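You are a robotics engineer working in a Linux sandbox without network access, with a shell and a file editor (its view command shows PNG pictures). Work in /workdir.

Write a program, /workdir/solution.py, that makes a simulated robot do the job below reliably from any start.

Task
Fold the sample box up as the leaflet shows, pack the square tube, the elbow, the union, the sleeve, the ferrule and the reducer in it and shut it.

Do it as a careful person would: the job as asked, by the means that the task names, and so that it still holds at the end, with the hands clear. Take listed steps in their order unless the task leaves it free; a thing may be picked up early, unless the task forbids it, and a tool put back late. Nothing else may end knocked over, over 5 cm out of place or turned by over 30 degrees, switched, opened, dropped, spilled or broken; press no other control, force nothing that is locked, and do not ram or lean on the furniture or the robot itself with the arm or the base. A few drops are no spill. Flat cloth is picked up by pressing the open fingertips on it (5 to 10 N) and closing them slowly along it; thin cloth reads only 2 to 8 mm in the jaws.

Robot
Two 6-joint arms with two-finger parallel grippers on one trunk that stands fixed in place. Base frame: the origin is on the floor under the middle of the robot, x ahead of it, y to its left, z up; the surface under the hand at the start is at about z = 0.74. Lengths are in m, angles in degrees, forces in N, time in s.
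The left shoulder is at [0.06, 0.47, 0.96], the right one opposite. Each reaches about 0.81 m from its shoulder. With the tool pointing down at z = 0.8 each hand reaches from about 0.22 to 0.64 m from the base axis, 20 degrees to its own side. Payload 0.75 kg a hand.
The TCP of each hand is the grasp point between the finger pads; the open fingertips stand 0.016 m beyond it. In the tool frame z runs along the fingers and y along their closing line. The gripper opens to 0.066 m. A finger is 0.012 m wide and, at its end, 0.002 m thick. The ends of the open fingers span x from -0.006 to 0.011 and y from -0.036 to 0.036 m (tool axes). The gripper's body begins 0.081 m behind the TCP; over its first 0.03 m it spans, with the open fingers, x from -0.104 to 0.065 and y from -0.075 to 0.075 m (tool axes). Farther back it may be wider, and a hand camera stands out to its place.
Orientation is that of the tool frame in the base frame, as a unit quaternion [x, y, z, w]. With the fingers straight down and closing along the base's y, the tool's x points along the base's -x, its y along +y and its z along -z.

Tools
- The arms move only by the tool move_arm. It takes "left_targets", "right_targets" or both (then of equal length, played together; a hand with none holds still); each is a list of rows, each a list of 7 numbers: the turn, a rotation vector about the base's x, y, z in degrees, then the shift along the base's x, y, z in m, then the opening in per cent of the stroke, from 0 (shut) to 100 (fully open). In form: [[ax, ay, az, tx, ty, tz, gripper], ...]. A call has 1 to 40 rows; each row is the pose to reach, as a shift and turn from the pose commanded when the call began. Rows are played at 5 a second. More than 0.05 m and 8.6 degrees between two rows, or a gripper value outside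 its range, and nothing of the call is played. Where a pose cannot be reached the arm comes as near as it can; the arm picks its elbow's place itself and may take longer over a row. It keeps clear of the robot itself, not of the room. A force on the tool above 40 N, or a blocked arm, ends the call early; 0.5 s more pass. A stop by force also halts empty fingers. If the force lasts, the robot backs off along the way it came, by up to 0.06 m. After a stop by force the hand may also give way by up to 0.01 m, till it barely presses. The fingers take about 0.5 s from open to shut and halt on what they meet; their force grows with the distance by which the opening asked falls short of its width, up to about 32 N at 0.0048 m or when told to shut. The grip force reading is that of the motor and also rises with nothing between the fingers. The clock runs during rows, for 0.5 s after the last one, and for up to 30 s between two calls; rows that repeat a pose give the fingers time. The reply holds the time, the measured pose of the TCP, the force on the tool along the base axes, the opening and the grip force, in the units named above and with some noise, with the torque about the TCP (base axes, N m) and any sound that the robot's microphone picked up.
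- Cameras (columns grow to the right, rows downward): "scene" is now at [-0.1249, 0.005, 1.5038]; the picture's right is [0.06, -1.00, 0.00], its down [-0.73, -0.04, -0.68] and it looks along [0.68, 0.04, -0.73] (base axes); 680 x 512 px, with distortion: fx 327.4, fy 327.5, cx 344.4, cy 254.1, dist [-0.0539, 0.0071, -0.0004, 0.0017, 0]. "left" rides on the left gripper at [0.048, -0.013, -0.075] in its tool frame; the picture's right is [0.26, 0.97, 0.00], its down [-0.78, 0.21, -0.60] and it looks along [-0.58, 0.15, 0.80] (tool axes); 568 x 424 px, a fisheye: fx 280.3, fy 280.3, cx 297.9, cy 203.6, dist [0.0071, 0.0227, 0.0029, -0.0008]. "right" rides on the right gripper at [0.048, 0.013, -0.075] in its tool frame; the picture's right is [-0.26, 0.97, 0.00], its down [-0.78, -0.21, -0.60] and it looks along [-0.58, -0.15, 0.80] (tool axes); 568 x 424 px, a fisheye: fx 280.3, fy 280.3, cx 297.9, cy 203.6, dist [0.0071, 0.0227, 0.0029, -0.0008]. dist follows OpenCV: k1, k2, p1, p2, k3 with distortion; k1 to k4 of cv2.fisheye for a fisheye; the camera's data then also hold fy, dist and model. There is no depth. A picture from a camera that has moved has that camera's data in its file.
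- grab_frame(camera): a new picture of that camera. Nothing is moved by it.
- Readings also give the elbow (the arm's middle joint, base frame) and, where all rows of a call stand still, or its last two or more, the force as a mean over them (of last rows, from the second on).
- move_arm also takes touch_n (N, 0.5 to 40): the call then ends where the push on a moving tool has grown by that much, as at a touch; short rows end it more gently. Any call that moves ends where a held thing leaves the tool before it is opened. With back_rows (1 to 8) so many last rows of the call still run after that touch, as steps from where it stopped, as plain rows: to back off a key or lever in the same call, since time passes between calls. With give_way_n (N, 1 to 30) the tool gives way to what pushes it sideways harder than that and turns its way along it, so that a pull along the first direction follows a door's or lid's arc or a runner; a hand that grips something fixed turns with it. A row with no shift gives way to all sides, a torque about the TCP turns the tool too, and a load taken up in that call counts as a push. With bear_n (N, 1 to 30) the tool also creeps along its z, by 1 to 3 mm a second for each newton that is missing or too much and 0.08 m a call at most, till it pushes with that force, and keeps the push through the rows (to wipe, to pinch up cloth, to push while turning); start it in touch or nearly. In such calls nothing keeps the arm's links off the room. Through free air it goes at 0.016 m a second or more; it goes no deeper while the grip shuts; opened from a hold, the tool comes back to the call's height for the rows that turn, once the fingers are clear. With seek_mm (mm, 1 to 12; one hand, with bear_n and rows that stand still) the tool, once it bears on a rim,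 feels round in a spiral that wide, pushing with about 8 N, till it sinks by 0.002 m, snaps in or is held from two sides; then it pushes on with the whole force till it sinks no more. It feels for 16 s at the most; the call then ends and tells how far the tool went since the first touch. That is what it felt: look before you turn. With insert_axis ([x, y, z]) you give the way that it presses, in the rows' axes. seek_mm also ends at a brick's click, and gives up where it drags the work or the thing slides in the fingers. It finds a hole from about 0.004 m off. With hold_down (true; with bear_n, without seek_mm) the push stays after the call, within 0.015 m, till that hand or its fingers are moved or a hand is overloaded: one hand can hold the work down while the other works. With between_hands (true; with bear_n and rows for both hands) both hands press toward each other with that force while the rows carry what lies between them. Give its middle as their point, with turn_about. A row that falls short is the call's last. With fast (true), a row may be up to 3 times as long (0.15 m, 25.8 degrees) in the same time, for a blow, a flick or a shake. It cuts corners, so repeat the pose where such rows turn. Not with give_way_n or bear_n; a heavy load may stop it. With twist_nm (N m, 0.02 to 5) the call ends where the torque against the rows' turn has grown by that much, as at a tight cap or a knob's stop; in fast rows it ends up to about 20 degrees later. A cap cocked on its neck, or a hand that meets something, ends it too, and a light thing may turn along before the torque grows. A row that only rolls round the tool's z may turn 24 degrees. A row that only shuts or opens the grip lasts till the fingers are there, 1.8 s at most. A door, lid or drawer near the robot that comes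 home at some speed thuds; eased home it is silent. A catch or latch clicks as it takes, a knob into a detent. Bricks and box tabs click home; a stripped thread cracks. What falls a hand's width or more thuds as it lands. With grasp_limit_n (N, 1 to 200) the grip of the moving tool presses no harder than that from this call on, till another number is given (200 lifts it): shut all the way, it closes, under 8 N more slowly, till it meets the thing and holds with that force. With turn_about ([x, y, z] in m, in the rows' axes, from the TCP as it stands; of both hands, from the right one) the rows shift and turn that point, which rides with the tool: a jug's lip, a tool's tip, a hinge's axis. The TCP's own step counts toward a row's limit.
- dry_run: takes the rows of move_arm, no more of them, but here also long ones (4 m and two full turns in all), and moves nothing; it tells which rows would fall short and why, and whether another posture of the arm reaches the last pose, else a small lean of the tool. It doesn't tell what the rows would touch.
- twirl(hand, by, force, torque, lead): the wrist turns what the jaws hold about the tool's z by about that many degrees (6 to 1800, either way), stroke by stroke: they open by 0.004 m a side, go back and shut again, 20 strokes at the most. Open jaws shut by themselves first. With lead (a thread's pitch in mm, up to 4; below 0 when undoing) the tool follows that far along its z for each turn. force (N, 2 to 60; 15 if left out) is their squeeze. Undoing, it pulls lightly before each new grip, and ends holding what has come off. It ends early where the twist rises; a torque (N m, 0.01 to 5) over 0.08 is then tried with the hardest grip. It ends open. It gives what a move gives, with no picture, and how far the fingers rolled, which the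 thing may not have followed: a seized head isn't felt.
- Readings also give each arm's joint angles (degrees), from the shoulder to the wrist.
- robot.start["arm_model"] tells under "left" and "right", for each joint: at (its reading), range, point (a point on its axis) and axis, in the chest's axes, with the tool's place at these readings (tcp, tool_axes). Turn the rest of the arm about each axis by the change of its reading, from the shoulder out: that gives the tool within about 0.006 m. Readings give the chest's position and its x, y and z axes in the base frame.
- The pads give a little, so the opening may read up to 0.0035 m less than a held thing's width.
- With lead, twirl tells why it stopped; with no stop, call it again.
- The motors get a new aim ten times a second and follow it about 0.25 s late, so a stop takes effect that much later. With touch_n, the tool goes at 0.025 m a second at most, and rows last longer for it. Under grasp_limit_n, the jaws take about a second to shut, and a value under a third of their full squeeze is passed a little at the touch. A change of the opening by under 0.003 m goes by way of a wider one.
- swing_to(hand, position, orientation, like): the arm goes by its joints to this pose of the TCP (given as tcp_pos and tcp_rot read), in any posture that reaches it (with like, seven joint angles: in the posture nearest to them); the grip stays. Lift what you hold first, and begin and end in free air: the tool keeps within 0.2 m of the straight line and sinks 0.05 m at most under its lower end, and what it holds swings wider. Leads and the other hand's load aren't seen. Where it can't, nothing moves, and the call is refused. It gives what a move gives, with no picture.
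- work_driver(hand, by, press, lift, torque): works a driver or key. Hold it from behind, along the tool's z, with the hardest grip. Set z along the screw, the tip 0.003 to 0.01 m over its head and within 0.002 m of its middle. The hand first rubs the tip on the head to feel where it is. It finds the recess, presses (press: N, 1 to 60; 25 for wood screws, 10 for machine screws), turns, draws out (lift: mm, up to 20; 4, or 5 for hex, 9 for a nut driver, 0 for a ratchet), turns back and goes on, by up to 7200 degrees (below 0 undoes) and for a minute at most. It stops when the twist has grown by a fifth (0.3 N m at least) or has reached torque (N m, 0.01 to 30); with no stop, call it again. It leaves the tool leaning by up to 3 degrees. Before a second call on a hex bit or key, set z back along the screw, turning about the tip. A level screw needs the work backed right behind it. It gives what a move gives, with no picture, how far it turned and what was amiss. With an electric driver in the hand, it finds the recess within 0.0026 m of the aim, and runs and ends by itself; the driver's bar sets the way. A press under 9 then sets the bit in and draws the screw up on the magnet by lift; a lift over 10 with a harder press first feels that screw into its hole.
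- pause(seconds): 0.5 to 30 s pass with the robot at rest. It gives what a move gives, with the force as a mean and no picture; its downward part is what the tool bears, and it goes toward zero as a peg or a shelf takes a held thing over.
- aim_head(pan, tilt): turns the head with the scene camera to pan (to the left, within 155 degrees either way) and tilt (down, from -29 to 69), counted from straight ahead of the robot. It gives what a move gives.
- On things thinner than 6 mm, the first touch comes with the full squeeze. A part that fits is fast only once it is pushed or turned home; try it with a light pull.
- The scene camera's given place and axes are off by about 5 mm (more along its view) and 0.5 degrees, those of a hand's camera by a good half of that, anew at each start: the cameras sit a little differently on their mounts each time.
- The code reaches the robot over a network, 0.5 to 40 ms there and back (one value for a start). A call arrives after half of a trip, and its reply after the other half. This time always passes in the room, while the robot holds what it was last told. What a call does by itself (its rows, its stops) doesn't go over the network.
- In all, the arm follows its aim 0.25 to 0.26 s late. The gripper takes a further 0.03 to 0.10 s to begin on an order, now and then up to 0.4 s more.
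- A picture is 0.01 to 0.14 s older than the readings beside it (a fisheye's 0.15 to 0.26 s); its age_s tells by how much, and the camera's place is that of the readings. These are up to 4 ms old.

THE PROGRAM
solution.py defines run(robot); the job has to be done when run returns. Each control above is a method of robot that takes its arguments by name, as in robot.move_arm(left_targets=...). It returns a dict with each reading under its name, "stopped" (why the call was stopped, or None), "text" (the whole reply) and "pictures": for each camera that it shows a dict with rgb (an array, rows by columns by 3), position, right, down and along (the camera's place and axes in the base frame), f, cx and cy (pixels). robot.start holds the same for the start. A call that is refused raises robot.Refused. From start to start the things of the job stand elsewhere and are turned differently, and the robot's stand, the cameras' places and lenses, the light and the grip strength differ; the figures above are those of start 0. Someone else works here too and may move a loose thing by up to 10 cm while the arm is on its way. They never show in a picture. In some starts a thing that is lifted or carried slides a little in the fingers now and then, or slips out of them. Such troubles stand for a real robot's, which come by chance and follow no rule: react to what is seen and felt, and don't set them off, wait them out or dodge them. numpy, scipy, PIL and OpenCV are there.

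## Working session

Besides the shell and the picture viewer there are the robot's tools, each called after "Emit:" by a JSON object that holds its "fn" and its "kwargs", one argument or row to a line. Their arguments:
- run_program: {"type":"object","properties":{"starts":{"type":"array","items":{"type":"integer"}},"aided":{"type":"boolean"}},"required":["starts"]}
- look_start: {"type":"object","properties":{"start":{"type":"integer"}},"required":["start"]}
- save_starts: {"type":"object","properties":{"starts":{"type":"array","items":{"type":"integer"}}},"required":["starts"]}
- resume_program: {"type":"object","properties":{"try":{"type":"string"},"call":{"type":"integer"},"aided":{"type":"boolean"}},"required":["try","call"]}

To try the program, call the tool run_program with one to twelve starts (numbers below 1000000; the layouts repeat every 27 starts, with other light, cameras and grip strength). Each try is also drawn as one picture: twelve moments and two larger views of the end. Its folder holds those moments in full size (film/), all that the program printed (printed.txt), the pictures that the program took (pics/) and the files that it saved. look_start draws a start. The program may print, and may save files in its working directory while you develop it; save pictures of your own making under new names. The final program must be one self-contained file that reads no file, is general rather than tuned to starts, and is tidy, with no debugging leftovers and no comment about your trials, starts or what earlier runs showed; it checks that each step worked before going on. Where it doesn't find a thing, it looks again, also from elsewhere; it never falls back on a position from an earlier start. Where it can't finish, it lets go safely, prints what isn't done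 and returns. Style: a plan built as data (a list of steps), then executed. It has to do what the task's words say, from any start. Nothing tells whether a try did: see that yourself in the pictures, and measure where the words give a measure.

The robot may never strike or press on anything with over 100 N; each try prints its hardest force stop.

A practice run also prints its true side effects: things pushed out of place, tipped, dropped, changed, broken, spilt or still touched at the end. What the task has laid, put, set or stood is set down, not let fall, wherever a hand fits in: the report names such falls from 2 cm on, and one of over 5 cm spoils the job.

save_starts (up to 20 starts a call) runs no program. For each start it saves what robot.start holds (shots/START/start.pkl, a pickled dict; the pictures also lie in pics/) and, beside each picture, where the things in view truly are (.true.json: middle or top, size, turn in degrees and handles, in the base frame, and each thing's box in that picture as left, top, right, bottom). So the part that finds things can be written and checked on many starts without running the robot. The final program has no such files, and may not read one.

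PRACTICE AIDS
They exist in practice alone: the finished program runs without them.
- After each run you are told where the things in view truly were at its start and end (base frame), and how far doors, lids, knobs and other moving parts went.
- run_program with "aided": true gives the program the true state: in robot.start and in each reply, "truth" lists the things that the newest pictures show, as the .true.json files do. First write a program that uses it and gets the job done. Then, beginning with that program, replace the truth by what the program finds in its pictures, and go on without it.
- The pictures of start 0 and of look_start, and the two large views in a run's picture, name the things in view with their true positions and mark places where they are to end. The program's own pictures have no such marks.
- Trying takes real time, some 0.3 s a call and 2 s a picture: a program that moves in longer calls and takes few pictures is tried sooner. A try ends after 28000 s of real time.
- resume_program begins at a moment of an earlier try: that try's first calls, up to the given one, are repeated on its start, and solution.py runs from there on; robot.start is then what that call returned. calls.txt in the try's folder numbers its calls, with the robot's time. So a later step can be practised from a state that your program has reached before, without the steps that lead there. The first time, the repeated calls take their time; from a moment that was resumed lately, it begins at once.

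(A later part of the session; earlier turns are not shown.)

```bash
cd /workdir; cat src/b_arm.py src/d_rig.py
```

```text
# ---------------------------------------------------------------- arms

JOINTS = [0, 1, 3, 4, 5, 6]
STROKE = 0.066
FULL_SQUEEZE = 200
TIP = np.array([0.003, 0.0, 0.0168])
MOUNTS = {"left": frame((0.0482, -0.0127, -0.0748), rot((-0.5439, -0.4181, 1.2644))),
          "right": frame((0.0482, 0.0128, -0.0742), rot((-0.4481, -0.5825, 1.7594)))}
FINGER = np.array([(0.008, 0.0, 0.0168), (-0.0019, 0.0, 0.0169), (-0.0273, 0.0069, -0.055), (0.0165, 0.0199, -0.025),
                   (0.008, 0.0024, 0.0168), (-0.0019, 0.002, 0.0169), (-0.013, 0.02, -0.025), (-0.028, 0.026, -0.055),
                   (0.028, 0.0069, -0.042), (0.028, 0.026, -0.042), (0.028, 0.0069, -0.055), (0.028, 0.026, -0.06),
                   (-0.02, 0.008, -0.081), (0.02, 0.008, -0.081), (-0.02, 0.03, -0.081), (0.02, 0.03, -0.081)])
STIFFNESS = np.array([110.0, 265.0, 227.0, 15.0, 37.0, 10.0])


class Arm:
    """Kinematics of one arm, its calibration and the play that friction leaves in its joints."""

    def __init__(self, start, side):
        model = start["arm_model"][side]
        self.side = side
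        self.sign = 1 if side == "left" else -1
        self.zero = np.radians(np.array(model["at"])[JOINTS])
        self.limits = np.radians(np.array(model["range"])[JOINTS])
        self.pivots = np.array(model["point"])[JOINTS] + start["chest position"]
        self.axes = unit(np.array(model["axis"])[JOINTS])
        self.home = frame(np.add(model["tcp"], start["chest position"]),
                          Rotation.from_matrix(np.array(model["tool_axes"]).T).as_matrix())
        self.shoulder = self.pivots[1]
        self.offsets = np.zeros(6)
        self.mount = MOUNTS[side]
        self.way = np.zeros(6)
        self.opening = STROKE
        self.push = np.zeros(3)
        self.read(start)
        self.order = self.reading.copy()
        self.goal, self.aim, self.lost = self.pose, self.q, False

    def chain(self, q):
        """The flange pose at these joint angles, with each joint's axis and a point on it."""
        axes, place = np.eye(3), np.zeros(3)
        lines, points = [], []
        for axis, pivot, angle in zip(self.axes, self.pivots, q - self.zero):
            lines.append(axes @ axis)
            points.append(axes @ pivot + place)
            step = rot(axis * angle)
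            place = place + axes @ (pivot - step @ pivot)
            axes = axes @ step
        return frame(place, axes) @ self.home, np.array(lines), np.array(points)

    def jacobian(self, q):
        pose, lines, points = self.chain(q)
        return pose, np.vstack([np.cross(lines, pose[:3, 3] - points).T, lines.T])

    def invert(self, target, q, rounds=40, damping=2e-6):
        """Joint angles near q that bring the flange to the target, and the error that is left."""
        for _ in range(rounds):
            pose, jacobian = self.jacobian(q)
            error = np.r_[target[:3, 3] - pose[:3, 3], 0.2 * rotvec(target[:3, :3] @ pose[:3, :3].T)]
            if np.linalg.norm(error) < 3e-5:
                break
            jacobian[3:] *= 0.2
            step = jacobian.T @ np.linalg.solve(jacobian @ jacobian.T + damping * np.eye(6), error)
            q = np.clip(q + step * min(1.0, 0.3 / np.abs(step).max()), *self.limits.T)
        return q, np.linalg.norm(error)

    def true_pose(self, q):
        return self.chain(q + self.offsets)[0]

    def solve(self, pose, q):
        """Joint readings at which the fingers truly stand at this pose."""
        q, error = self.invert(pose, q + self.offsets)
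        return q - self.offsets, error

    def read(self, reply):
        self.reading = frame(reply[self.side + "_tcp_pos"], Rotation.from_quat(reply[self.side + "_tcp_rot"]).as_matrix())
        rough = np.radians(np.array(reply[self.side + "_joint angles"])[JOINTS])
        self.q = self.invert(self.reading, rough, 2, 2e-3)[0]
        self.gap, self.grip = reply[self.side + "_finger_gap"], reply[self.side + "_finger_force"]
        self.force = np.array(reply[self.side + "_ft_force"])

    @property
    def pose(self):
        return self.true_pose(self.q)

    def lag(self, q):
        """How far each joint sags under the arm's weight, and how far friction makes it trail its order."""
        pose, lines, points = self.chain(q)
        hand = pose[:3, 3] - 0.1 * pose[:3, 2]
        arm_lever = np.cross(0.3 * points[2] + 0.35 * points[4] + 0.35 * hand - points[1], lines[1])[2]
        hand_lever = np.cross(hand - points[4], lines[4])[2]
        return (np.radians([0, 3.6 * arm_lever, 0.33, 0, 2.8 * hand_lever, 0]),
                np.radians([0.14, 0.4 + 1.9 * arm_lever, 0.38, 0.12, 0.22, 0.14]))

    def orders(self, path, pushes):
        """Poses to command so that the joints, lagging by their play, follow a path of joint angles."""
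        poses = []
        for q, push in zip(path, pushes):
            aim = q + self.jacobian(q)[1][:3].T @ push / STIFFNESS
            moved = np.abs(aim - self.aim) > np.radians(0.06)
            self.way, self.aim = np.where(moved, np.sign(aim - self.aim), self.way), np.where(moved, aim, self.aim)
            sag, play = self.lag(q)
            poses.append(self.chain(aim + self.way * play - sag)[0])
        return poses

    def postures(self, pose):
        """The sets of joint readings that reach a pose, elbow up."""
        wrist = pose[:3, 3] - 0.2 * pose[:3, 2] - self.shoulder
        swing = -self.sign * np.arctan2(wrist[1], wrist[0])
        first = self.solve(pose, self.q)
        found = [first[0]] if first[1] < 3e-4 else []
        for roll, pitch, spin in ((0, 1, 0), (0, 1, 2.2), (0, 1, -2.2), (1.5, 1, -1.5), (-1.5, 1, 1.5), (0, -0.5, 1), (0, -0.5, -1)):
            if found:
                break
            q, error = self.solve(pose, np.array([swing, 0.5, 1.5, roll, pitch, spin]))
            found += [q] * bool(error < 3e-4)
        for q in found[:1]:
            flipped = q + self.offsets
            flipped[3:] = flipped[3] + np.pi, -flipped[4], flipped[5] + np.pi
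            flipped[[3, 5]] = (flipped[[3, 5]] + np.pi) % (2 * np.pi) - np.pi
            other, error = self.solve(pose, flipped - self.offsets)
            found += [other] * bool(error < 3e-4)
        return found


def finger_points(gap):
    """The corners of both fingers in the tool's frame."""
    return np.array([(FINGER + (0, gap / 2, 0)) * (1, side, 1) for side in (-1, 1)])


def hand_blocks(gap):
    """The hand as blocks in the tool's frame, each by two opposite corners."""
    return np.array([[(-0.033, -0.075, -0.115), (0.033, 0.075, -0.081)], [(-0.104, -0.022, -0.135), (-0.04, 0.022, -0.085)],
                     [(0.03, -0.025, -0.1), (0.065, 0.025, -0.07)], [(-0.03, -0.03, -0.24), (0.03, 0.03, -0.12)],
                     [(-0.028, -gap / 2 - 0.027, -0.081), (0.028, gap / 2 + 0.027, -0.04)],
                     [(-0.01, -gap / 2 - 0.012, -0.04), (0.014, gap / 2 + 0.012, 0.017)]])


def hand_points(gap):
    grid = np.array(np.meshgrid(*[np.linspace(0, 1, 5)] * 3)).reshape(3, -1).T
    return np.vstack([low + grid * (high - low) for low, high in hand_blocks(gap)])


def hand_skin(gap):
    """Points on the tapering fingers and on the corners of the hand's body, in the tool's frame."""
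    fingers = [(x, side * (gap / 2 + y), TIP[2] - back) for back in np.arange(0, 0.057, 0.008) for side in (-1, 1)
               for y in (0, 0.002 + 0.43 * back) for x in np.linspace(-0.002 - 0.35 * back, 0.008 + 0.34 * back, 3)]
    return np.vstack([fingers, hand_points(gap)[:375:4]])


def hand_distance(points, pose, gap):
    """How near some points come to a hand."""
    local, blocks = apply(inverse(pose), points)[:, None], hand_blocks(gap)
    return np.linalg.norm(np.maximum(np.maximum(blocks[:, 0] - local, local - blocks[:, 1]), 0), axis=2).min()


def fit_mount(pictures, side):
    """Where the hand's camera sits on the tool, from the outline of the open fingertips."""
    light = np.exp(np.percentile([picture.light for picture in pictures], 75, axis=0))
    places, ways = [], []
    for sign, corners in zip((-1, 1), finger_points(STROKE)):
        for first, second, count, sense in ((4, 3, 14, -1), (0, 1, 6, 1), (1, 2, 18, 1)):
            for share in np.linspace(0.12, 0.8, count):
                places.append(corners[first] + share * (corners[second] - corners[first]))
                ways.append((corners[second] - corners[first]) * sign * sense)
    places, ways = np.array(places), np.array(ways)

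    def pixels(shift, points):
        return pictures[0].lens(apply(inverse(MOUNTS[side]), points - shift))

    shift = np.zeros(3)
    for span in (32, 24, 16, 10, 6, 3):
        spots = pixels(shift, places)
        across = unit((pixels(shift, places + 1e-3 * ways) - spots) @ [[0, 1], [-1, 0]])
        steps = np.arange(-span - 2, span + 2.01, 0.25)
        profile = pictures[0].sample(light, spots[:, None] + across[:, None] * steps[:, None])
        rise = (profile[:, 12:-4] - profile[:, 4:-12]) * (profile[:, :-16] < 0.7 * profile[:, 16:])
        found = spots + across * steps[8:-8][rise.argmax(1)][:, None]
        clear = rise.max(1) > 15
        shift = least_squares(lambda s: np.r_[((pixels(s, places) - found) * across).sum(1) * clear, s / 0.01],
                              shift, x_scale=0.001, loss="cauchy", f_scale=span / 5).x
    return frame(shift) @ MOUNTS[side]


# ---------------------------------------------------------------- the robot

class Way:
    """A way point of one hand: tool pose, finger gap (None keeps it) and the force that it is to press with."""

    def __init__(self, pose, gap=None, push=(0, 0, 0)):
        self.pose, self.gap, self.push = pose, gap, np.array(push, float)


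class Rig:
    """Moves the calibrated arms and takes pictures."""

    def __init__(self, robot):
        self.robot = robot
        self.arms = {side: Arm(robot.start, side) for side in ("left", "right")}
        self.scene_error, self.casts = np.eye(4), {}
        self.clicks, self.squeeze = 0, FULL_SQUEEZE

    def note(self, reply):
        for arm in self.arms.values():
            arm.read(reply)
        self.clicks += str(reply.get("heard")).count("click")
        return reply

    def look(self, camera):
        picture = Picture(self.robot.grab_frame(camera=camera)["pictures"][camera])
        dark = picture.light < np.percentile(picture.light, 90) - 0.95
        dark &= picture.warmth < np.median(picture.warmth[dark]) + 0.3
        if camera == "scene":
            picture.pose = self.scene_error @ picture.pose
        else:
            arm = self.arms[camera]
            picture.pose, picture.q = arm.pose @ arm.mount, arm.q
        if camera not in self.casts:
            self.casts[camera] = picture.table_cast()
        picture.cast = self.casts[camera]
        picture.hidden = cv2.dilate(cv2.morphologyEx(dark.astype(np.float32), cv2.MORPH_OPEN, np.ones((4, 4))), np.ones((5, 5)))
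        return picture

    def command(self, arm, order, q):
        """Commands a pose outright. Rows only tell changes, and a stop leaves it unknown what they start from."""
        self.note(self.robot.swing_to(hand=arm.side, position=order[:3, 3].tolist(),
                                      orientation=Rotation.from_matrix(order[:3, :3]).as_quat().tolist(),
                                      like=np.degrees(np.insert(q, 2, 0)).tolist()))
        arm.order, arm.lost = order, False

    def swing(self, arm, q):
        arm.way = np.sign(q - arm.q)
        self.command(arm, arm.chain(q)[0], q)
        arm.goal, arm.aim, arm.push = arm.pose, arm.q, np.zeros(3)

    def trace(self, arm, ways, speed, after=None):
        """Rows (joint readings, gap, push) along straight lines through the way points, from here or after a row."""
        rows, q = [], after[0] if after else arm.q
        last = Way(arm.true_pose(q), *after[1:]) if after else Way(arm.goal, arm.opening, arm.push)
        for way in ways:
            way = Way(way.pose, last.gap if way.gap is None else way.gap, way.push)
            distance, angle = apart(last.pose, way.pose)
            count = int(max(distance / (0.2 * speed), angle / min(6.0, 80 * speed), abs(way.gap - last.gap) / 0.025) + 0.999) or 1
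            for share in np.arange(1, count + 1) / count:
                q, error = arm.solve(blend(last.pose, way.pose, share), q)
                if error > 0.002:
                    raise Trouble(f"the {arm.side} hand cannot reach {way.pose[:3, 3].round(3)}")
                rows.append((q, last.gap + share * (way.gap - last.gap), last.push + share * (way.push - last.push)))
            last = way
        return rows

    def other(self, arm):
        return self.arms["left" if arm.side == "right" else "right"]

    def room(self, arm, rows):
        """How near the hand comes to the other one along these rows."""
        other = self.other(arm)
        return min(hand_distance(apply(arm.true_pose(q), hand_points(gap)), other.goal, other.opening) for q, gap, _ in rows)

    def play(self, tracks, rest=1):
        """Plays rows for one or both arms together; the shorter track waits at its end."""
        if len(tracks) == 1 and any(not arm.lost and self.room(arm, rows[1:] or rows) <= 0 for arm, rows in tracks.items()):
            raise Trouble("the hands would meet")
        length = max(len(rows) for rows in tracks.values()) + rest
        orders = [{arm: (arm.order, arm.opening) for arm in self.arms.values()} for _ in range(length)]
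        for arm, rows in tracks.items():
            rows = rows + rows[-1:] * (length - len(rows))
            for order, pose, row in zip(orders, arm.orders([row[0] for row in rows], [row[2] for row in rows]), rows):
                order[arm] = (pose, row[1])
        while orders:
            orders = orders[self.send(orders):]
        for arm, rows in tracks.items():
            arm.goal, arm.push = arm.true_pose(rows[-1][0]), rows[-1][2]

    def send(self, orders):
        """Makes one call of as many orders as fit into it, and tells how many of them are done."""
        steps, last = [], {arm: arm.order for arm in self.arms.values()}
        for index, order in enumerate(orders):
            spans = [apart(last[arm], pose) for arm, (pose, _) in order.items()]
            count = int(max(max(distance / 0.048, angle / 8.3) for distance, angle in spans)) + 1
            steps += [(index + part // count, {arm: (blend(last[arm], pose, part / count), gap) for arm, (pose, gap) in order.items()})
                      for part in range(1, count + 1)]
            last = {arm: pose for arm, (pose, _) in order.items()}
        steps = steps[:40]
        reply = self.note(self.robot.move_arm(grasp_limit_n=self.squeeze, **{arm.side + "_targets": [
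            [*np.degrees(rotvec(step[arm][0][:3, :3] @ arm.order[:3, :3].T)).tolist(),
             *(step[arm][0][:3, 3] - arm.order[:3, 3]).tolist(), float(np.clip(step[arm][1] / STROKE, 0, 1) * 100)]
            for _, step in steps] for arm in last}))
        stop, row = str(reply["stopped"]), re.search(r"row (\d+)", str(reply["stopped"]))
        done, step = steps[min(int(row[1]), len(steps)) - 1 if row else -1]
        for arm in last:
            arm.order, arm.opening = step[arm]
        if (reply["stopped"] or "out of reach" in reply["text"]) and not ("left the tool" in stop and self.take_up()):
            for arm in last:
                arm.order, arm.goal, arm.aim, arm.push, arm.lost = arm.reading.copy(), arm.pose, arm.q, np.zeros(3), True
            raise Halted(stop if reply["stopped"] else "a pose was out of reach")
        return done

    def take_up(self):
        """Commands the poses again at which a harmless stop came, and tells whether the robot took them."""
        try:
            for arm in sorted(self.arms.values(), key=lambda arm: -np.linalg.norm(arm.push)):
                self.command(arm, arm.order, arm.q)
        except self.robot.Refused:
            return False
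        return True

    def move(self, arm, ways, speed=0.06, rest=1):
        self.play({arm: self.trace(arm, ways, speed)}, rest)

    def steer(self, arm, ways, speed=0.04, most=7.0):
        """Takes way points one call at a time, each time pushing harder against what held the hand off the last one."""
        extra = np.zeros(3)
        for way in ways:
            self.move(arm, [Way(way.pose, way.gap, way.push + extra)], speed)
            reach = arm.jacobian(arm.q)[1][:3]
            extra += 0.7 * np.linalg.solve(reach / STIFFNESS @ reach.T, (arm.goal - arm.pose)[:3, 3])
            extra *= min(1, most / np.linalg.norm(extra))

    def glide(self, arm, q, gap=None, first=None):
        """Rows that take the joints straight to a posture."""
        gap, first = arm.opening if gap is None else gap, arm.q if first is None else first
        count = int(max(np.abs(q - first).max() / 0.16, apart(arm.true_pose(first), arm.true_pose(q))[0] / 0.03)) + 1
        return [(first + (q - first) * share, gap, np.zeros(3)) for share in np.arange(1, count + 1) / count]

    def posture(self, arm, pose, near=None):
        found, near = arm.postures(pose), arm.q if near is None else near
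        if not found:
            raise Trouble(f"the {arm.side} hand cannot reach {pose[:3, 3].round(3)}")
        return min(found, key=lambda q: np.abs(q - near)[3:].sum() + 0.5 * abs(q[3]))
```

```bash
cd /workdir; cat src/c_box.py src/f_track.py; cat tools/dev.py exp/full.py
```

```text
# ---------------------------------------------------------------- the box

def mirrored(half):
    return half + [(-x, y) for x, y in reversed(half)]


def blank_panels():
    """Each panel of the flat blank: its parent, a point on its crease, the way it extends from there, its outline.

    The blank's frame has its origin in the middle of the floor, y toward the lid and z up.
    """
    panels = {
        "floor": (None, (0, 0), Y, mirrored([(0.101, -0.0746), (0.101, 0.0746)])),
        "front": ("floor", (0, -0.0746), -Y, mirrored([(0.1015, -0.1288), (0.1015, -0.0746)])),
        "top": ("front", (0, -0.1288), -Y, mirrored([(0.099, -0.1333), (0.099, -0.1288)])),
        "inner": ("top", (0, -0.1333), -Y, mirrored([(0.096, -0.185), (0.099, -0.1333)])),
        "back": ("floor", (0, 0.0746), Y, mirrored([(0.101, 0.0746), (0.101, 0.1285)])),
        "lid": ("back", (0, 0.1285), Y, mirrored([(0.0975, 0.1285), (0.0975, 0.2705)])),
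        "flap": ("lid", (0, 0.2705), Y, mirrored([(0.093, 0.2705), (0.0805, 0.317)])),
    }
    side = [(0.101, -0.0722), (0.1553, -0.0722), (0.1553, 0.0722), (0.101, 0.0722)]
    front_ear = [(0.1033, -0.1305), (0.1445, -0.1305), (0.1535, -0.111), (0.1535, -0.0722), (0.1033, -0.0722)]
    back_ear = [(0.1033, 0.0722), (0.1535, 0.0722), (0.1535, 0.112), (0.1435, 0.1315), (0.1033, 0.1315)]
    wing = [(0.0975, 0.1345), (0.105, 0.1362), (0.113, 0.141), (0.129, 0.1585), (0.144, 0.186), (0.144, 0.2495),
            (0.0975, 0.266)]
    for sign, mark in ((1, "+"), (-1, "-")):
        for name, parent, pivot, way, outline in (
                ("side", "floor", (0.101, 0), X, side),
                ("front ear", "side" + mark, (0.128, -0.0722), -Y, front_ear),
                ("back ear", "side" + mark, (0.128, 0.0722), Y, back_ear),
                ("wing", "lid", (0.0975, 0.2), X, wing)):
            panels[name + mark] = (parent, (sign * pivot[0], pivot[1]), way * [sign, 1, 1],
                                   [(sign * x, y) for x, y in outline[::sign]])
    return {name: (parent, np.array([*pivot, 0.0]), way, np.array([(x, y, 0.0) for x, y in outline]))
            for name, (parent, pivot, way, outline) in panels.items()}


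PANELS = blank_panels()
NAMES = list(PANELS)


def carried_by(name):
    """The panel and all that hang on it."""
    return [name] + [further for other in NAMES if PANELS[other][0] == name for further in carried_by(other)]


def edge_samples(step=0.005):
    """Points along the cut edges and creases: panel, place, outward normal and the panel beyond a crease (or -1)."""
    rows = []
    for index, (name, (parent, pivot, way, outline)) in enumerate(PANELS.items()):
        for first, second in zip(outline, np.roll(outline, -1, 0)):
            length = np.linalg.norm(second - first)
            normal = np.cross(unit(second - first), Z)
            count = int(length / step) if length > 0.007 else 0
            for share in (np.arange(count) + 0.5) / max(count, 1):
                place = first + share * (second - first)
                if any(PANELS[child][0] == name and abs((place - PANELS[child][1]) @ PANELS[child][2]) < 1e-4
                       for child in NAMES):
                    continue
                crease = parent is not None and abs((place - pivot) @ way) < 1e-4
                rows.append((index, place, normal, NAMES.index(parent) if crease else -1))
    return [np.array(column) for column in zip(*rows)]


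EDGES = edge_samples()


class Box:
    """Where the floor of the box lies and how far each crease is folded (degrees)."""

    def __init__(self, pose, angles=None):
        self.pose = pose
        self.angles = dict.fromkeys(NAMES[1:], 0.0) | (angles or {})

    def changed(self, angles):
        return Box(self.pose, self.angles | angles)

    def frames(self):
        """For each panel, the motion that takes its flat outline to where it is."""
        frames = {"floor": self.pose}
        for name, (parent, pivot, way, _) in PANELS.items():
            if parent:
                frames[name] = frames[parent] @ turn(np.cross(way, Z), self.angles[name], pivot)
        return frames

    def corners(self):
        return {name: apply(pose, PANELS[name][3]) for name, pose in self.frames().items()}

    def surface(self):
        """Points all over those panels that stand off the table."""
        points = np.vstack([np.linspace(first, second, 2 + int(np.linalg.norm(second - first) / 0.025))
                            for corners in self.corners().values() for first, second in combinations(corners, 2)])
        return points[points[:, 2] >= min(TABLE + 0.01, points[:, 2].max())]

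    def cast(self, origin, rays):
        """For each ray, the first panel that it meets (-1 for none) and how far away."""
        nearest, which = np.full(len(rays), np.inf), np.full(len(rays), -1)
        for index, (name, pose) in enumerate(self.frames().items()):
            start, ways = apply(inverse(pose), origin), rays @ pose[:3, :3]
            reach = -start[2] / np.where(np.abs(ways[:, 2]) < 1e-9, 1e-9, ways[:, 2])
            outline = PANELS[name][3][:, :2]
            sides = np.roll(outline, -1, 0) - outline
            inward = np.column_stack([-sides[:, 1], sides[:, 0]])
            spots = start[:2] + ways[:, :2] * reach[:, None]
            hit = (spots @ inward.T >= (outline * inward).sum(1)).all(1) & (reach > 0) & (reach < nearest)
            nearest[hit], which[hit] = reach[hit], index
        return which, nearest


def match_edges(picture, box, span):
    """Looks up to span pixels across each visible edge of the box for that edge in the picture.

    Gives, for the edges in view: panel, place on the flat blank, direction of search, pixel found and weight.
    """
    panel, flat, normal, beyond = EDGES
    frames = np.array(list(box.frames().values()))[panel]
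    axes, eye = frames[:, :3, :3], picture.pose[:3, 3]
    places = np.einsum("nij,nj->ni", axes, flat) + frames[:, :3, 3]
    outward = np.einsum("nij,nj->ni", axes, normal)
    sight = unit(eye - places)
    facing = (axes[:, :, 2] * sight).sum(1)
    lift = np.sign(facing) * np.where((beyond < 0) & ((outward * sight).sum(1) > 0), -0.5, 0.5) * CARD
    flat = flat + np.outer(lift, Z)
    places = places + axes[:, :, 2] * lift[:, None]
    pixels = picture.project(places)
    tangent = picture.project(places + 1e-4 * np.cross(axes[:, :, 2], outward)) - pixels
    across = unit(np.column_stack([tangent[:, 1], -tangent[:, 0]]))
    across *= np.sign(((picture.project(places + 1e-4 * outward) - pixels) * across).sum(1))[:, None]
    distance = np.linalg.norm(eye - places, axis=1)
    seen = (box.cast(eye, -sight)[1] > distance - 0.006) & (picture.sample(picture.hidden, pixels, 1) < 0.5)
    panel, flat, beyond, pixels, across, distance = (a[seen] for a in (panel, flat, beyond, pixels, across, distance))
    if not seen.any():
        return panel, flat, across, pixels, distance
    margin = np.maximum(2.5, 0.004 * picture.focal[0] / distance)[:, None]
    inside = box.cast(eye, picture.rays(pixels - across * margin))[0]
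    outside = box.cast(eye, picture.rays(pixels + across * margin))[0]
    normals = np.array([pose[:3, 2] for pose in box.frames().values()])
    rim = (inside >= 0) & (outside < 0)
    level = (inside >= 0) & (outside >= 0) & ((normals[inside] * normals[outside]).sum(1) > 0.97)
    line = level & (beyond >= 0)
    fold = (inside >= 0) & (outside >= 0) & ~level

    steps = np.arange(-span - 4, span + 4.01, 0.5)
    grid = pixels[:, None] + across[:, None] * steps[:, None]
    warmth, light = picture.sample(picture.warmth, grid), picture.sample(picture.light, grid)
    blocked = picture.sample(picture.hidden, grid, 1) > 0.1
    score = np.zeros((len(pixels), len(steps) - 16))
    score[rim] = (warmth[:, 5:-11] - warmth[:, 11:-5])[rim] / 0.25
    if span <= 8:
        score[line] = ((light[:, :-16] + light[:, 16:]) / 2 - light[:, 8:-8])[line] / 0.05
    score[fold] = np.abs(light[:, 6:-10] - light[:, 10:-6])[fold] / 0.08
    score[blocked[:, :-16] | blocked[:, 16:] | blocked[:, 8:-8]] = 0
    rows = np.arange(len(pixels))
    best = np.clip((score * (1 - 0.5 * (steps[8:-8] / span) ** 2)).argmax(1), 1, score.shape[1] - 2)
    before, peak, after = score[rows, best - 1], score[rows, best], score[rows, best + 1]
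    shift = steps[8:-8][best] + 0.25 * np.clip((before - after) / np.minimum(before - 2 * peak + after, -1e-9), -1, 1)
    weight = (peak > 0.55) * np.where(rim, 1.0, 0.35)
    keep = (rim | fold | (line & (span <= 8))) & ~blocked[:, len(steps) // 2]
    return panel[keep], flat[keep], across[keep], (pixels + across * shift[:, None])[keep], weight[keep]


def edge_equations(picture, box, match, creases):
    """Misfit of matched edges in pixels, and its slopes by a twist of the box (about its middle) and by its creases."""
    panel, flat, across, found, _ = match
    frames = box.frames()
    poses = np.array(list(frames.values()))[panel]
    places = np.einsum("nij,nj->ni", poses[:, :3, :3], flat) + poses[:, :3, 3]
    pixels = picture.project(places)
    slope = np.column_stack([((picture.project(places + 1e-5 * axis) - pixels) * across).sum(1) / 1e-5 for axis in (X, Y, Z)])
    columns = [np.cross(places - box.pose[:3, 3], slope), slope]
    for name in creases:
        _, pivot, way, _ = PANELS[name]
        motion = np.cross(frames[name][:3, :3] @ np.cross(way, Z), places - apply(frames[name], pivot))
        columns.append(((motion * slope).sum(1) * np.isin(panel, [NAMES.index(n) for n in carried_by(name)]))[:, None])
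    return ((found - pixels) * across).sum(1), np.hstack(columns)


def shifted(pose, step):
    """The pose after a twist about its own origin, in the room's axes."""
    return frame(pose[:3, 3] + step[3:6], rot(step[:3]) @ pose[:3, :3])


def fit_view(picture, box, spans):
    """Fits all six freedoms of the box to one picture. Gives the pose, its information matrix and the share that fits."""
    box = Box(box.pose, box.angles)
    information, share = np.zeros((6, 6)), 0.0
    for span in spans:
        match = match_edges(picture, box, span)
        if len(match[0]) < 40:
            return box.pose, information, 0.0
        for _ in range(4):
            misfit, slopes = edge_equations(picture, box, match, [])
            weight = match[4] / (1 + (misfit / (0.2 * span + 0.1)) ** 2)
            information = slopes.T @ (slopes * weight[:, None])
            steady = np.diag([300] * 3 + [3e4] * 3) * span / 10
            box.pose = shifted(box.pose, np.linalg.solve(information + steady, slopes.T @ (weight * misfit)))
        share = ((np.abs(misfit) < 1.5) & (match[4] > 0)).mean()
    return box.pose, information, share


def find_box(picture, box, yaws):
    """The box's pose, by laying its outline over a top view of the table at each of these turns. None if it isn't there."""
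    cell, low, eye = 0.005, np.array([-0.2, -0.85]), picture.pose[:3, 3]
    xs, ys = np.meshgrid(np.arange(260) * cell + low[0], np.arange(340) * cell + low[1], indexing="ij")
    brown = picture.sample(picture.brown, picture.project(np.stack([xs, ys, np.full_like(xs, TABLE)], -1)))
    best = (0.4, None)
    for yaw in yaws:
        pose, shape = box.pose @ turn(Z, yaw), np.zeros((181, 181), np.uint8)
        for corners in Box(pose, box.angles).corners().values():
            spots = eye + (corners - eye) * (TABLE - eye[2]) / (corners - eye)[:, 2:] - pose[:3, 3]
            cv2.fillConvexPoly(shape, np.round((spots[:, 1::-1] / cell + 90) * 8).astype(np.int32), 1, shift=3)
        template = 2.0 * shape - cv2.dilate(shape, np.ones((9, 9), np.uint8))
        template /= np.abs(template).sum()
        _, score, _, (column, row) = cv2.minMaxLoc(cv2.matchTemplate(brown.astype(np.float32), template.astype(np.float32), cv2.TM_CCORR))
        if score > best[0]:
            best = (score, frame([*low + (np.array([row, column]) + 90) * cell, pose[2, 3]], pose[:3, :3]))
    return best[1]


# ---------------------------------------------------------------- following the box

def fit_box(pictures, box, doubts, spans):
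    """Fits the box's place on the table and its creases to pictures, each of which may be a little off.

    doubts gives for each crease how many degrees it may differ from the angle that the box has now.
    Gives the fitted box and, for each of its edge points in view, whether the pictures confirm it.
    """
    creases, guess = list(doubts), box
    box, size = Box(box.pose, box.angles), 6 + len(doubts)
    prior = 1 / np.r_[1e-4, 1e-4, 0.3, 0.05, 0.05, 1e-5, np.radians(list(doubts.values())),
                      np.tile([0.006] * 3 + [0.002] * 3, len(pictures))] ** 2
    errors = np.zeros((len(pictures), 6))
    for span in spans:
        matches = [match_edges(picture, Box(shifted(box.pose, error), box.angles), span * (1 if picture.fisheye else 0.4) + 1)
                   for picture, error in zip(pictures, errors)]
        for _ in range(3):
            state = np.r_[np.zeros(6), np.radians([box.angles[name] - guess.angles[name] for name in creases]), errors.ravel()]
            information, pull, fits = np.diag(prior), -prior * state, [[False]]
            for index, (picture, match) in enumerate(zip(pictures, matches)):
                if len(match[0]):
                    misfit, slopes = edge_equations(picture, Box(shifted(box.pose, errors[index]), box.angles), match, creases)
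                    weight = match[4] / (1 + (misfit / (0.2 * span + 0.3)) ** 2) / (1 + 0.3 * span)
                    columns = np.r_[:size, size + 6 * index + np.arange(6)]
                    slopes = np.hstack([slopes, slopes[:, :6]])
                    information[np.ix_(columns, columns)] += slopes.T @ (slopes * weight[:, None])
                    pull[columns] += slopes.T @ (weight * misfit)
                    fits.append((np.abs(misfit) < 1.5) & (match[4] > 0))
            step = np.linalg.solve(information, pull)
            box.pose = shifted(box.pose, step[:6] * [0, 0, 1, 1, 1, 0])
            box.angles |= {name: box.angles[name] + np.degrees(change) for name, change in zip(creases, step[6:])}
            errors += step[size:].reshape(-1, 6)
    return box, np.concatenate(fits)


def cover(pictures, box):
    """How many square centimetres of card the box's outline covers in the pictures, less what else it covers."""
    shares, total = np.linspace(0, 0.75, 4)[:, None], 0.0
    rims = [(corners[:, None] + shares * (np.roll(corners, -1, 0) - corners)[:, None]).reshape(-1, 3) for corners in box.corners().values()]
    for picture in pictures:
        brown = picture.brown[::2, ::2]
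        mask = np.zeros(brown.shape, np.uint8)
        for rim in np.split(picture.project(np.vstack(rims)), np.cumsum([len(rim) for rim in rims[:-1]])):
            cv2.fillPoly(mask, [np.round(rim * 8).astype(np.int32)], 1, shift=4)
        total += brown[mask > 0].sum() * (200 * apart(picture.pose, box.pose)[0] / picture.focal[0]) ** 2
    return total


def fit_creases(pictures, box, expected, spans):
< truncated lines 271-300 >
...ttr(s.r, name)(**k)
            s.t = r.get('time', s.t)
            for t in r.get('truth', []) or []: s.truth[t['name'].replace('sample box ', '')] = dict(t, call=s.n)
            known = ('stops so far','time','left_','right_','chest','head pan','left joints allow','right joints allow')
            extra = [l for l in r['text'].splitlines() if not l.startswith(known)] if name != 'grab_frame' else []
            new={k:v for k,v in r.items() if k not in s.start and 'joints allow' not in k and 'stop' not in k and k not in ('truth','left_mean force','right_mean force','pictures','heard','taken')}
            if new: print('   new',s.n,str(new)[:200])
            if extra or r['stopped']: print(f'  [{s.n} {name}]', ' '.join(extra).replace('; the commanded pose is now the measured one','').replace('(the readings are from after the stop)','')[:200],file=open('log.txt','a'))
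            s.log.append((s.n, name, k, {a: b for a, b in r.items() if a not in ('pictures', 'text')}))
            return r
        return call
    def tr(s):
        b = s.truth.get('sample box', {})
        return f"box {b.get('centre')} {b.get('yaw')} t{b.get('tilt')} " + ' '.join(f"{n}={t['now']:.0f}" for n, t in sorted(s.truth.items()) if 'now' in t and t['call'] >= s.n - 3 and abs(t['now']) > .5)
def save(name, obj, spy):
    rig = obj if isinstance(obj, Rig) else obj.rig
    r = rig.robot; rig.robot = None
    def plain(o, top=False):
        if isinstance(o, np.ndarray): return o
        if isinstance(o, Arm) and not top: return ('__arm__', o.side)
        if isinstance(o, Rig): return ('__obj__', 'Rig', {k: {s: plain(a, True) for s, a in v.items()} if k == 'arms' else plain(v) for k, v in o.__dict__.items()})
        if type(o).__module__ == Rig.__module__ and not callable(o): return ('__obj__', type(o).__name__, {k: plain(v) for k, v in o.__dict__.items()})
        if isinstance(o, dict): return {k: plain(v) for k, v in o.items()}
        if isinstance(o, list): return [plain(v) for v in o]
        return o
    pickle.dump((plain(obj), spy.n), open(f'{name}.pkl', 'wb')); rig.robot = r
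def load(path, spy=None):
    def back(o):
        if isinstance(o, tuple) and len(o) == 3 and isinstance(o[0], str) and o[0] == '__obj__':
            x = object.__new__(globals()[{'Job':'Packer'}.get(o[1],o[1])]); x.__dict__.update({k: back(v) for k, v in o[2].items()}); return x
        if isinstance(o, dict): return {k: back(v) for k, v in o.items()}
        if isinstance(o, list): return [back(v) for v in o]
        return o
    o, n = pickle.load(open(path, 'rb')); o = back(o)
    (o if isinstance(o, Rig) else o.rig).robot = spy
    for k, v in o.__dict__.items():
        if isinstance(v, tuple) and len(v) == 2 and isinstance(v[0], str) and v[0] == '__arm__': o.__dict__[k] = o.rig.arms[v[1]]
    if spy: spy.n = n
    o.__dict__.setdefault('packed',{}); o.__dict__.setdefault('missed',[])
    (o if isinstance(o, Rig) else o.rig).__dict__.setdefault('clicks',0); (o if isinstance(o, Rig) else o.rig).__dict__.setdefault('squeeze',200); (o if isinstance(o, Rig) else o.rig).__dict__.setdefault('casts',{})
    for a in (o if isinstance(o, Rig) else o.rig).arms.values(): a.__dict__.setdefault('lost',False); a.__dict__.setdefault('aim',a.q)
    if spy and os.path.basename(os.getcwd())!='workdir':
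        rig=o if isinstance(o, Rig) else o.rig
        for a in rig.arms.values(): rig.command(a,a.order,a.q)
    return o
def overlay(pic, box, name, crop=None, scale=2):
    im = Image.fromarray(pic.rgb).resize((pic.rgb.shape[1] * scale, pic.rgb.shape[0] * scale), Image.BICUBIC); d = ImageDraw.Draw(im)
    if box is not None:
        m = match_edges(pic, box, 2); fr = np.array(list(box.frames().values()))[m[0]]
        for u, v in (pic.project(np.einsum('nij,nj->ni', fr[:, :3, :3], m[1]) + fr[:, :3, 3]) + .5) * scale - .5: d.ellipse([u - .7, v - .7, u + .7, v + .7], fill=(0, 255, 255))
    if pic.fisheye: im = im.rotate(180)
    elif box is not None:
        u, v = pic.project(apply(box.pose, [0, .04, .03])) * scale; im = im.crop((u - 150 * scale, v - 112 * scale, u + 150 * scale, v + 112 * scale))
    im.save(name)
def watch(rig):
    from scipy.spatial import cKDTree
    play=Rig.play
    def checked(self,tracks,rest=1,**k):
        for a,rows in tracks.items():
            o=[b for b in self.arms.values() if b is not a][0]; w=[]
            q=np.degrees([r[0]+a.offsets for r in rows])
            P=[apply(a.true_pose(r[0]),hand_points(r[1])) for r in rows]
            if np.abs(q[:,4]).min()<10 or q[:,4].min()<0: w.append(f'q5 {q[:,4].min():.0f}..{q[:,4].max():.0f} q4 {q[:,3].min():.0f}..{q[:,3].max():.0f}')
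            if o not in tracks:
                d=self.room(a,rows)
                if d<.012: w.append(f'hands {d:.3f}')
            P=np.vstack(P); d=np.hypot(np.maximum(P[:,0]-.17,0),np.maximum(P[:,2]-.83,0)).min()
            if d<.017: w.append(f'plate {d:.3f}')
            if w and not QUIET: print('   !',self.robot.n+1,a.side,w,[f.name for f in __import__('traceback').extract_stack()[-4:-1]])
        return play(self,tracks,rest,**k)
    Rig.play=checked
def short(n): return n.replace('right ','R').replace('left ','L').replace(' wall','').replace('wall ','').replace('lid ','').replace('front ear','fe').replace('back ear','be')
def mine(n): return short({'+':'right ','-':'left '}.get(n[-1],'')+n.rstrip('+-'))
def report(job,tag):
    spy=job.rig.robot; b=spy.truth.get('sample box',{}); T=job.box.pose
    tr={short(n):t['now'] for n,t in spy.truth.items() if 'now' in t and t['call']>=spy.n-2}
    s=' '.join(f"{mine(n)} {a:.0f}/{tr[mine(n)]:.0f}" if mine(n) in tr else f"{mine(n)} {a:.0f}" for n,a in job.box.angles.items() if (abs(a)>3 or abs(tr.get(mine(n),0))>3) and (mine(n) not in MUTE or abs(a-tr.get(mine(n),a))>6))
    print(f"{spy.n} {tag}: box {T[0,3]*1000:.0f} {T[1,3]*1000:.0f} {bearing(T[:3,0]):.1f}"+(f" / {b['centre'][0]*1000:.0f} {b['centre'][1]*1000:.0f} {b['yaw']:.0f} t{b['tilt']}" if b else '')+' | '+s)
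MUTE=set(); LEAST=[3]
def probe(job,tag,cams=('scene','left','right')):
    for c in cams: job.rig.look(c)
    spy=job.rig.robot; b=spy.truth.get('sample box',{})
    print(f"{spy.n} ~{tag}",*[round(c*1000) for c in b.get('centre',[])[:2]],b.get('yaw'),f"t{b.get('tilt')}",' '.join(f"{short(n)} {t['now']:.{int(LEAST[0]<1)}f}" for n,t in spy.truth.items() if 'now' in t and t['call']>spy.n-len(cams) and abs(t["now"])>LEAST[0] and short(n) not in MUTE),*[f"{a.side[0]} d{((a.pose-a.goal)[:3,3]*1000).round().astype(int).tolist()} F{a.force.round().astype(int).tolist()} g{a.gap*1000:.0f}" for a in job.rig.arms.values() if a.side[0] not in MUTE])
Job.probe=probe
LOG=[]; QUIET=[1]
def say(job,s): LOG.append(s)
KEEP={}
def seen(job,pics,box,share,folds):
    spy=job.rig.robot; tr={short(n):t['now'] for n,t in spy.truth.items() if 'now' in t and t['call']>spy.n-3}
    V=(dict(n=spy.n,pics=[pack_pic(p) for p in pics],guess=(job.box.pose,dict(job.box.angles)),fit=(box.pose,dict(box.angles)),truth={n:tr[mine(n)] for n in box.angles if mine(n) in tr},folds=folds,box=spy.truth.get('sample box'),hands=[(a.pose,a.gap) for a in job.rig.arms.values()]))
    pickle.dump(V,open(f'view{spy.n:03d}.pkl','wb'))
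    b=spy.truth.get('sample box'); T=box.pose; s=f'[{spy.n} {share:.2f}'
    if b and b['call']>spy.n-3:
        e=np.hypot(*(T[:2,3]-b['centre'][:2]))*1000; a=wrap(bearing(T[:3,0])-b['yaw'])
        if e>9 or abs(a)>2.5 or b['tilt']>1: s+=f' ERR {e:.0f}mm {a:.0f}deg t{b["tilt"]}'
    m=apart(T,job.box.pose)
    if m[0]>.015 or m[1]>5: s+=f' moved {m[0]*1000:.0f} {m[1]:.0f}'
    for n,a in box.angles.items():
        t=V['truth'].get(n)
        if n in folds or (t is not None and (abs(t-a)>7 and n not in ('top','inner') or abs(t-LAST.get(n,0))>8)): s+=f' {mine(n)} {a:.0f}'+(f'/{t:.0f}' if t is not None else '')
    LAST.update(V['truth']); LOG.append(s+']')
LAST={}
FIT=fit_creases
def fit_creases(pics,box,folds,spans):
    r=FIT(pics,box,folds,spans); KEEP.setdefault('fits',[]).append((pics,)+tuple(r)); return r
TRACK=Job.track
def track(job,folds=(),spans=(24,16,10,6,3,2)):
    KEEP['fits']=[]; old=job.box
    try: TRACK(job,folds,spans)
    finally:
        if KEEP['fits']:
            new=job.box; job.box=old; pics,box,share=max(KEEP['fits'],key=lambda f:f[2])
            seen(job,pics,box,share,dict(folds)); job.box=new
            if len(KEEP['fits'])>1: LOG.append('SEARCH')
Job.track=track
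ROCK=Arc.rock
def rock(arc,degrees,*a,**k):
    if degrees==8: LOG.append('L')
    return ROCK(arc,degrees,*a,**k)
Arc.rock=rock
SEAT=Job.seat_tabs
def seat(job,u):
    n=job.rig.robot.n; SEAT(job,u); LOG.append(f'rocks {(job.rig.robot.n-n)//4} clicks {job.rig.clicks}')
Job.seat_tabs=seat
def perr(job,n,pose):
    t=job.rig.robot.truth.get(n)
    if not t: return ''
    d=true_pose(n,t); per=KINDS[n].period; e=np.hypot(*(d-pose)[:2,3])*1000; a=(bearing((inverse(d)@pose)[:3,0])+per/2)%per-per/2 if per else 0
    return f'e{e:.0f}'+(f'/{a:.0f}' if abs(a)>6 else '')+(f' tilt{t["tilt"]:.0f}' if t['tilt']>8 else '')+(' old' if job.rig.robot.n-t['call']>3 else '')
def surveyed(job,sights):
    f=best_sights(sights,job.packed); LOG.append(f'<{job.rig.robot.n} '+' '.join(f"{n[:3]} {max([s for s,p,m in sights if m==n and (n not in f or p is f[n])]+[0]):.2f} "+(perr(job,n,f[n]) if n in f else 'MISS') for n in KINDS if n not in job.packed)+'>')
def sighted(job,n,pic,score,pose,before):
    spy=job.rig.robot; pickle.dump(dict(pic=pack_pic(pic),name=n,pose=pose,before=before,truth=dict(spy.truth),box=(job.box.pose,job.box.angles)),open(f'part{spy.n:03d}.pkl','wb'))
    LOG.append(f'({spy.n} {n[:3]} {score:.2f} d{apart(pose,before)[0]*1000:.0f} {perr(job,n,pose)})')
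BEST=best_sights
def best_sights(sights,packed):
    KEEP['sights']=sights; return BEST(sights,packed)
SURVEY=Packer.survey
def survey(job):
    try: SURVEY(job)
    finally:
        if 'sights' in KEEP: surveyed(job,KEEP['sights'])
Packer.survey=survey
for step in PLAN:
    if step.action is SURVEY: step.action=survey
REFINE=refine_part
def refine_part(pic,kind,before,*a,**k):
    r=REFINE(pic,kind,before,*a,**k); KEEP['part']=(pic,)+tuple(r)+(before,); return r
SIGHT=Packer.sight
def sight(job,arm,name,*a):
    try: return SIGHT(job,arm,name,*a)
    finally: sighted(job,name,*KEEP['part'])
Packer.sight=sight
HOLD=Packer.check_hold
def check_hold(job):
    LOG.append(f'g{job.held[1].gap*1000:.0f}'); HOLD(job)
Packer.check_hold=check_hold
ATTEMPT=Step.attempt
Job.watched=()
def go(job,first=0,last=None,tries=4,onward=False):
    global TRIES; TRIES=tries
    spy=job.rig.robot; att=ATTEMPT
    def attempt(step,job,again):
        try: att(step,job,again)
        finally: print(PLAN.index(step) if step in PLAN else '',spy.n,' '.join(LOG),file=open('log.txt','a')); LOG.clear()
    Step.attempt=attempt
    for i in range(first,len(PLAN) if last is None else last):
        n=[job.named(k,*PLAN[i].arguments[:1] or [0]) for k in PLAN[i].folds][:1]
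        Job.watched=[k for k in spy.truth if n and short(k) in [mine(n[0])]+['inner']*(n[0]=='top')]
        if not carry_out(job,PLAN[i]):
            print('NOT DONE',PLAN[i].title)
            if not onward: return False
            job.let_go(); job.stand_by(job.front,job.rear)
        save(f's{i}_{spy.n}',job,spy)
    print('DONE t',spy.t); return True

def joints(job,a):
    g=a.solve(a.goal,a.q)[0]; c=a.invert(a.order,a.q)[0]
    print('     q',np.degrees(a.q).round().astype(int).tolist(),'q-goal',np.degrees(a.q-g).round(1).tolist(),'q-cmd',np.degrees(a.q-c).round(1).tolist(),'way',a.way.astype(int).tolist())

def pack_pic(p): return dict(png=cv2.imencode('.png',np.ascontiguousarray(p.rgb))[1].tobytes(),pose=p.pose,focal=p.focal,centre=p.centre,dist=p.dist,fisheye=p.fisheye,cast=p.cast)

def true_pose(n,t):
    c=np.array(t['centre']); P=frame((c[0],c[1],TABLE))@turn(Z,t['yaw'])
    if n=='elbow': P=P@turn(Z,45)@frame((0,-.0105,0))
    return P
def part_report(job,n):
    t=job.rig.robot.truth[n]; d=inverse(job.parts[n])@true_pose(n,t)
    print('   ',n,'planned',(apply(inverse(job.box.pose),job.parts[n][:3,3])[:2]*1000).round(),round(bearing(job.parts[n][:3,0])),'true-planned',(true_pose(n,t)-job.parts[n])[:2,3]*1000,round(bearing(d[:3,0])) if KINDS[n].period else '','z',t['centre'][2],'tilt',t['tilt'],'age',job.rig.robot.n-t['call'])
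def stepwise(job,every=1,names=('front wall','wall top','inner wall'),cam=None):
    mv=Rig.move; last=['']
    def move(rig,arm,ways,speed=.06,rest=1):
        for i in range(0,len(ways),every):
            mv(rig,arm,ways[i:i+every],speed,rest)
            rig.look(cam or arm.side); t=rig.robot.truth; sg=np.sign(arm.pose[:3,1]@job.toward(0,-1))
            tips=[(apply(inverse(job.box.pose),apply(arm.pose,TIP+Y*s*sg*arm.gap/2))[1:]*1000).round().astype(int).tolist() for s in (1,-1)]
            print(rig.robot.n,*tips,'d',(job.box.pose[:3,:3].T@(arm.pose-arm.goal)[:3,3]*1000)[1:].round().astype(int).tolist(),*[f"{short(n)[0]}{t[n]['now']:.0f}" for n in names if n in t and t[n]['call']==rig.robot.n],'c'*rig.clicks,file=open('steps.txt','a'))
    Rig.move=move
    return lambda: setattr(Rig,'move',mv)
FEEL=Job.feel
def feel(job,arc,ways,direction):
    h=arc.hinge; c=FEEL(job,arc,ways,direction)
    print(job.rig.robot.n,'z' if direction[2] else 'o',f'{(arc.hinge-h)@direction*1000:.1f}','miss',f'{arc.miss()@arc.out*1000:.1f} {arc.miss()[2]*1000:.1f}','tip',(apply(inverse(job.box.pose),arc.tip+arc.miss())*1000).round(1),f'g{arc.arm.gap*1000:.0f}',arc.arm.force.round(),job.rig.other(arc.arm).force.round(),file=open('feel.txt','a')); return c
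Job.feel=feel
MEET=Job.meet_edge
def meet(job,arc,down):
    m=MEET(job,arc,down)
    if not m: LOG.append('over')
    return m
Job.meet_edge=meet
def trace_moves(job,names,cams=('scene',),cond=lambda:True):
    play=Rig.play
    def p(rig,tracks,*a,**k):
        try: play(rig,tracks,*a,**k)
        finally:
            spy=rig.robot
            for c in cams: rig.look(c if c in('scene','left','right') else getattr(job,c).side)
            t=spy.truth; b=t['sample box']; inv=inverse(job.box.pose); s=f"{spy.n} {sys._getframe(2).f_code.co_name[:6]} z{(b['centre'][2]-TABLE)*1000:.0f} t{b['tilt']} "
            s+=' '.join(f"{short(n)} {t[n]["now"]:.0f}" for n in names if n in t and t[n]['call']>spy.n-len(cams))
            for arm in tracks:
                s+=f" |{'F' if arm is job.front else 'R'} {(apply(inv,apply(arm.pose,TIP))*1000).round().astype(int).tolist()} d{(inv[:3,:3]@(arm.pose-arm.goal)[:3,3]*1000).round().astype(int).tolist()} g{arm.gap*1000:.0f}/{arm.opening*1000:.0f} F{arm.force.round().astype(int).tolist()}"
            print(s,file=open('moves.txt','a'))
    Rig.play=p
    return lambda: setattr(Rig,'play',play)
def run(robot):
    spy=Spy(robot); job=Packer(spy); watch(job.rig)
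    MUTE.update('l r Rbe Lbe Rfe Lfe Rside Lside'.split())
    go(job,tries=TRIES)
    carry_out(job, Step("let go", Packer.let_go))
    carry_out(job, Step("take the hands away", Job.park))
```

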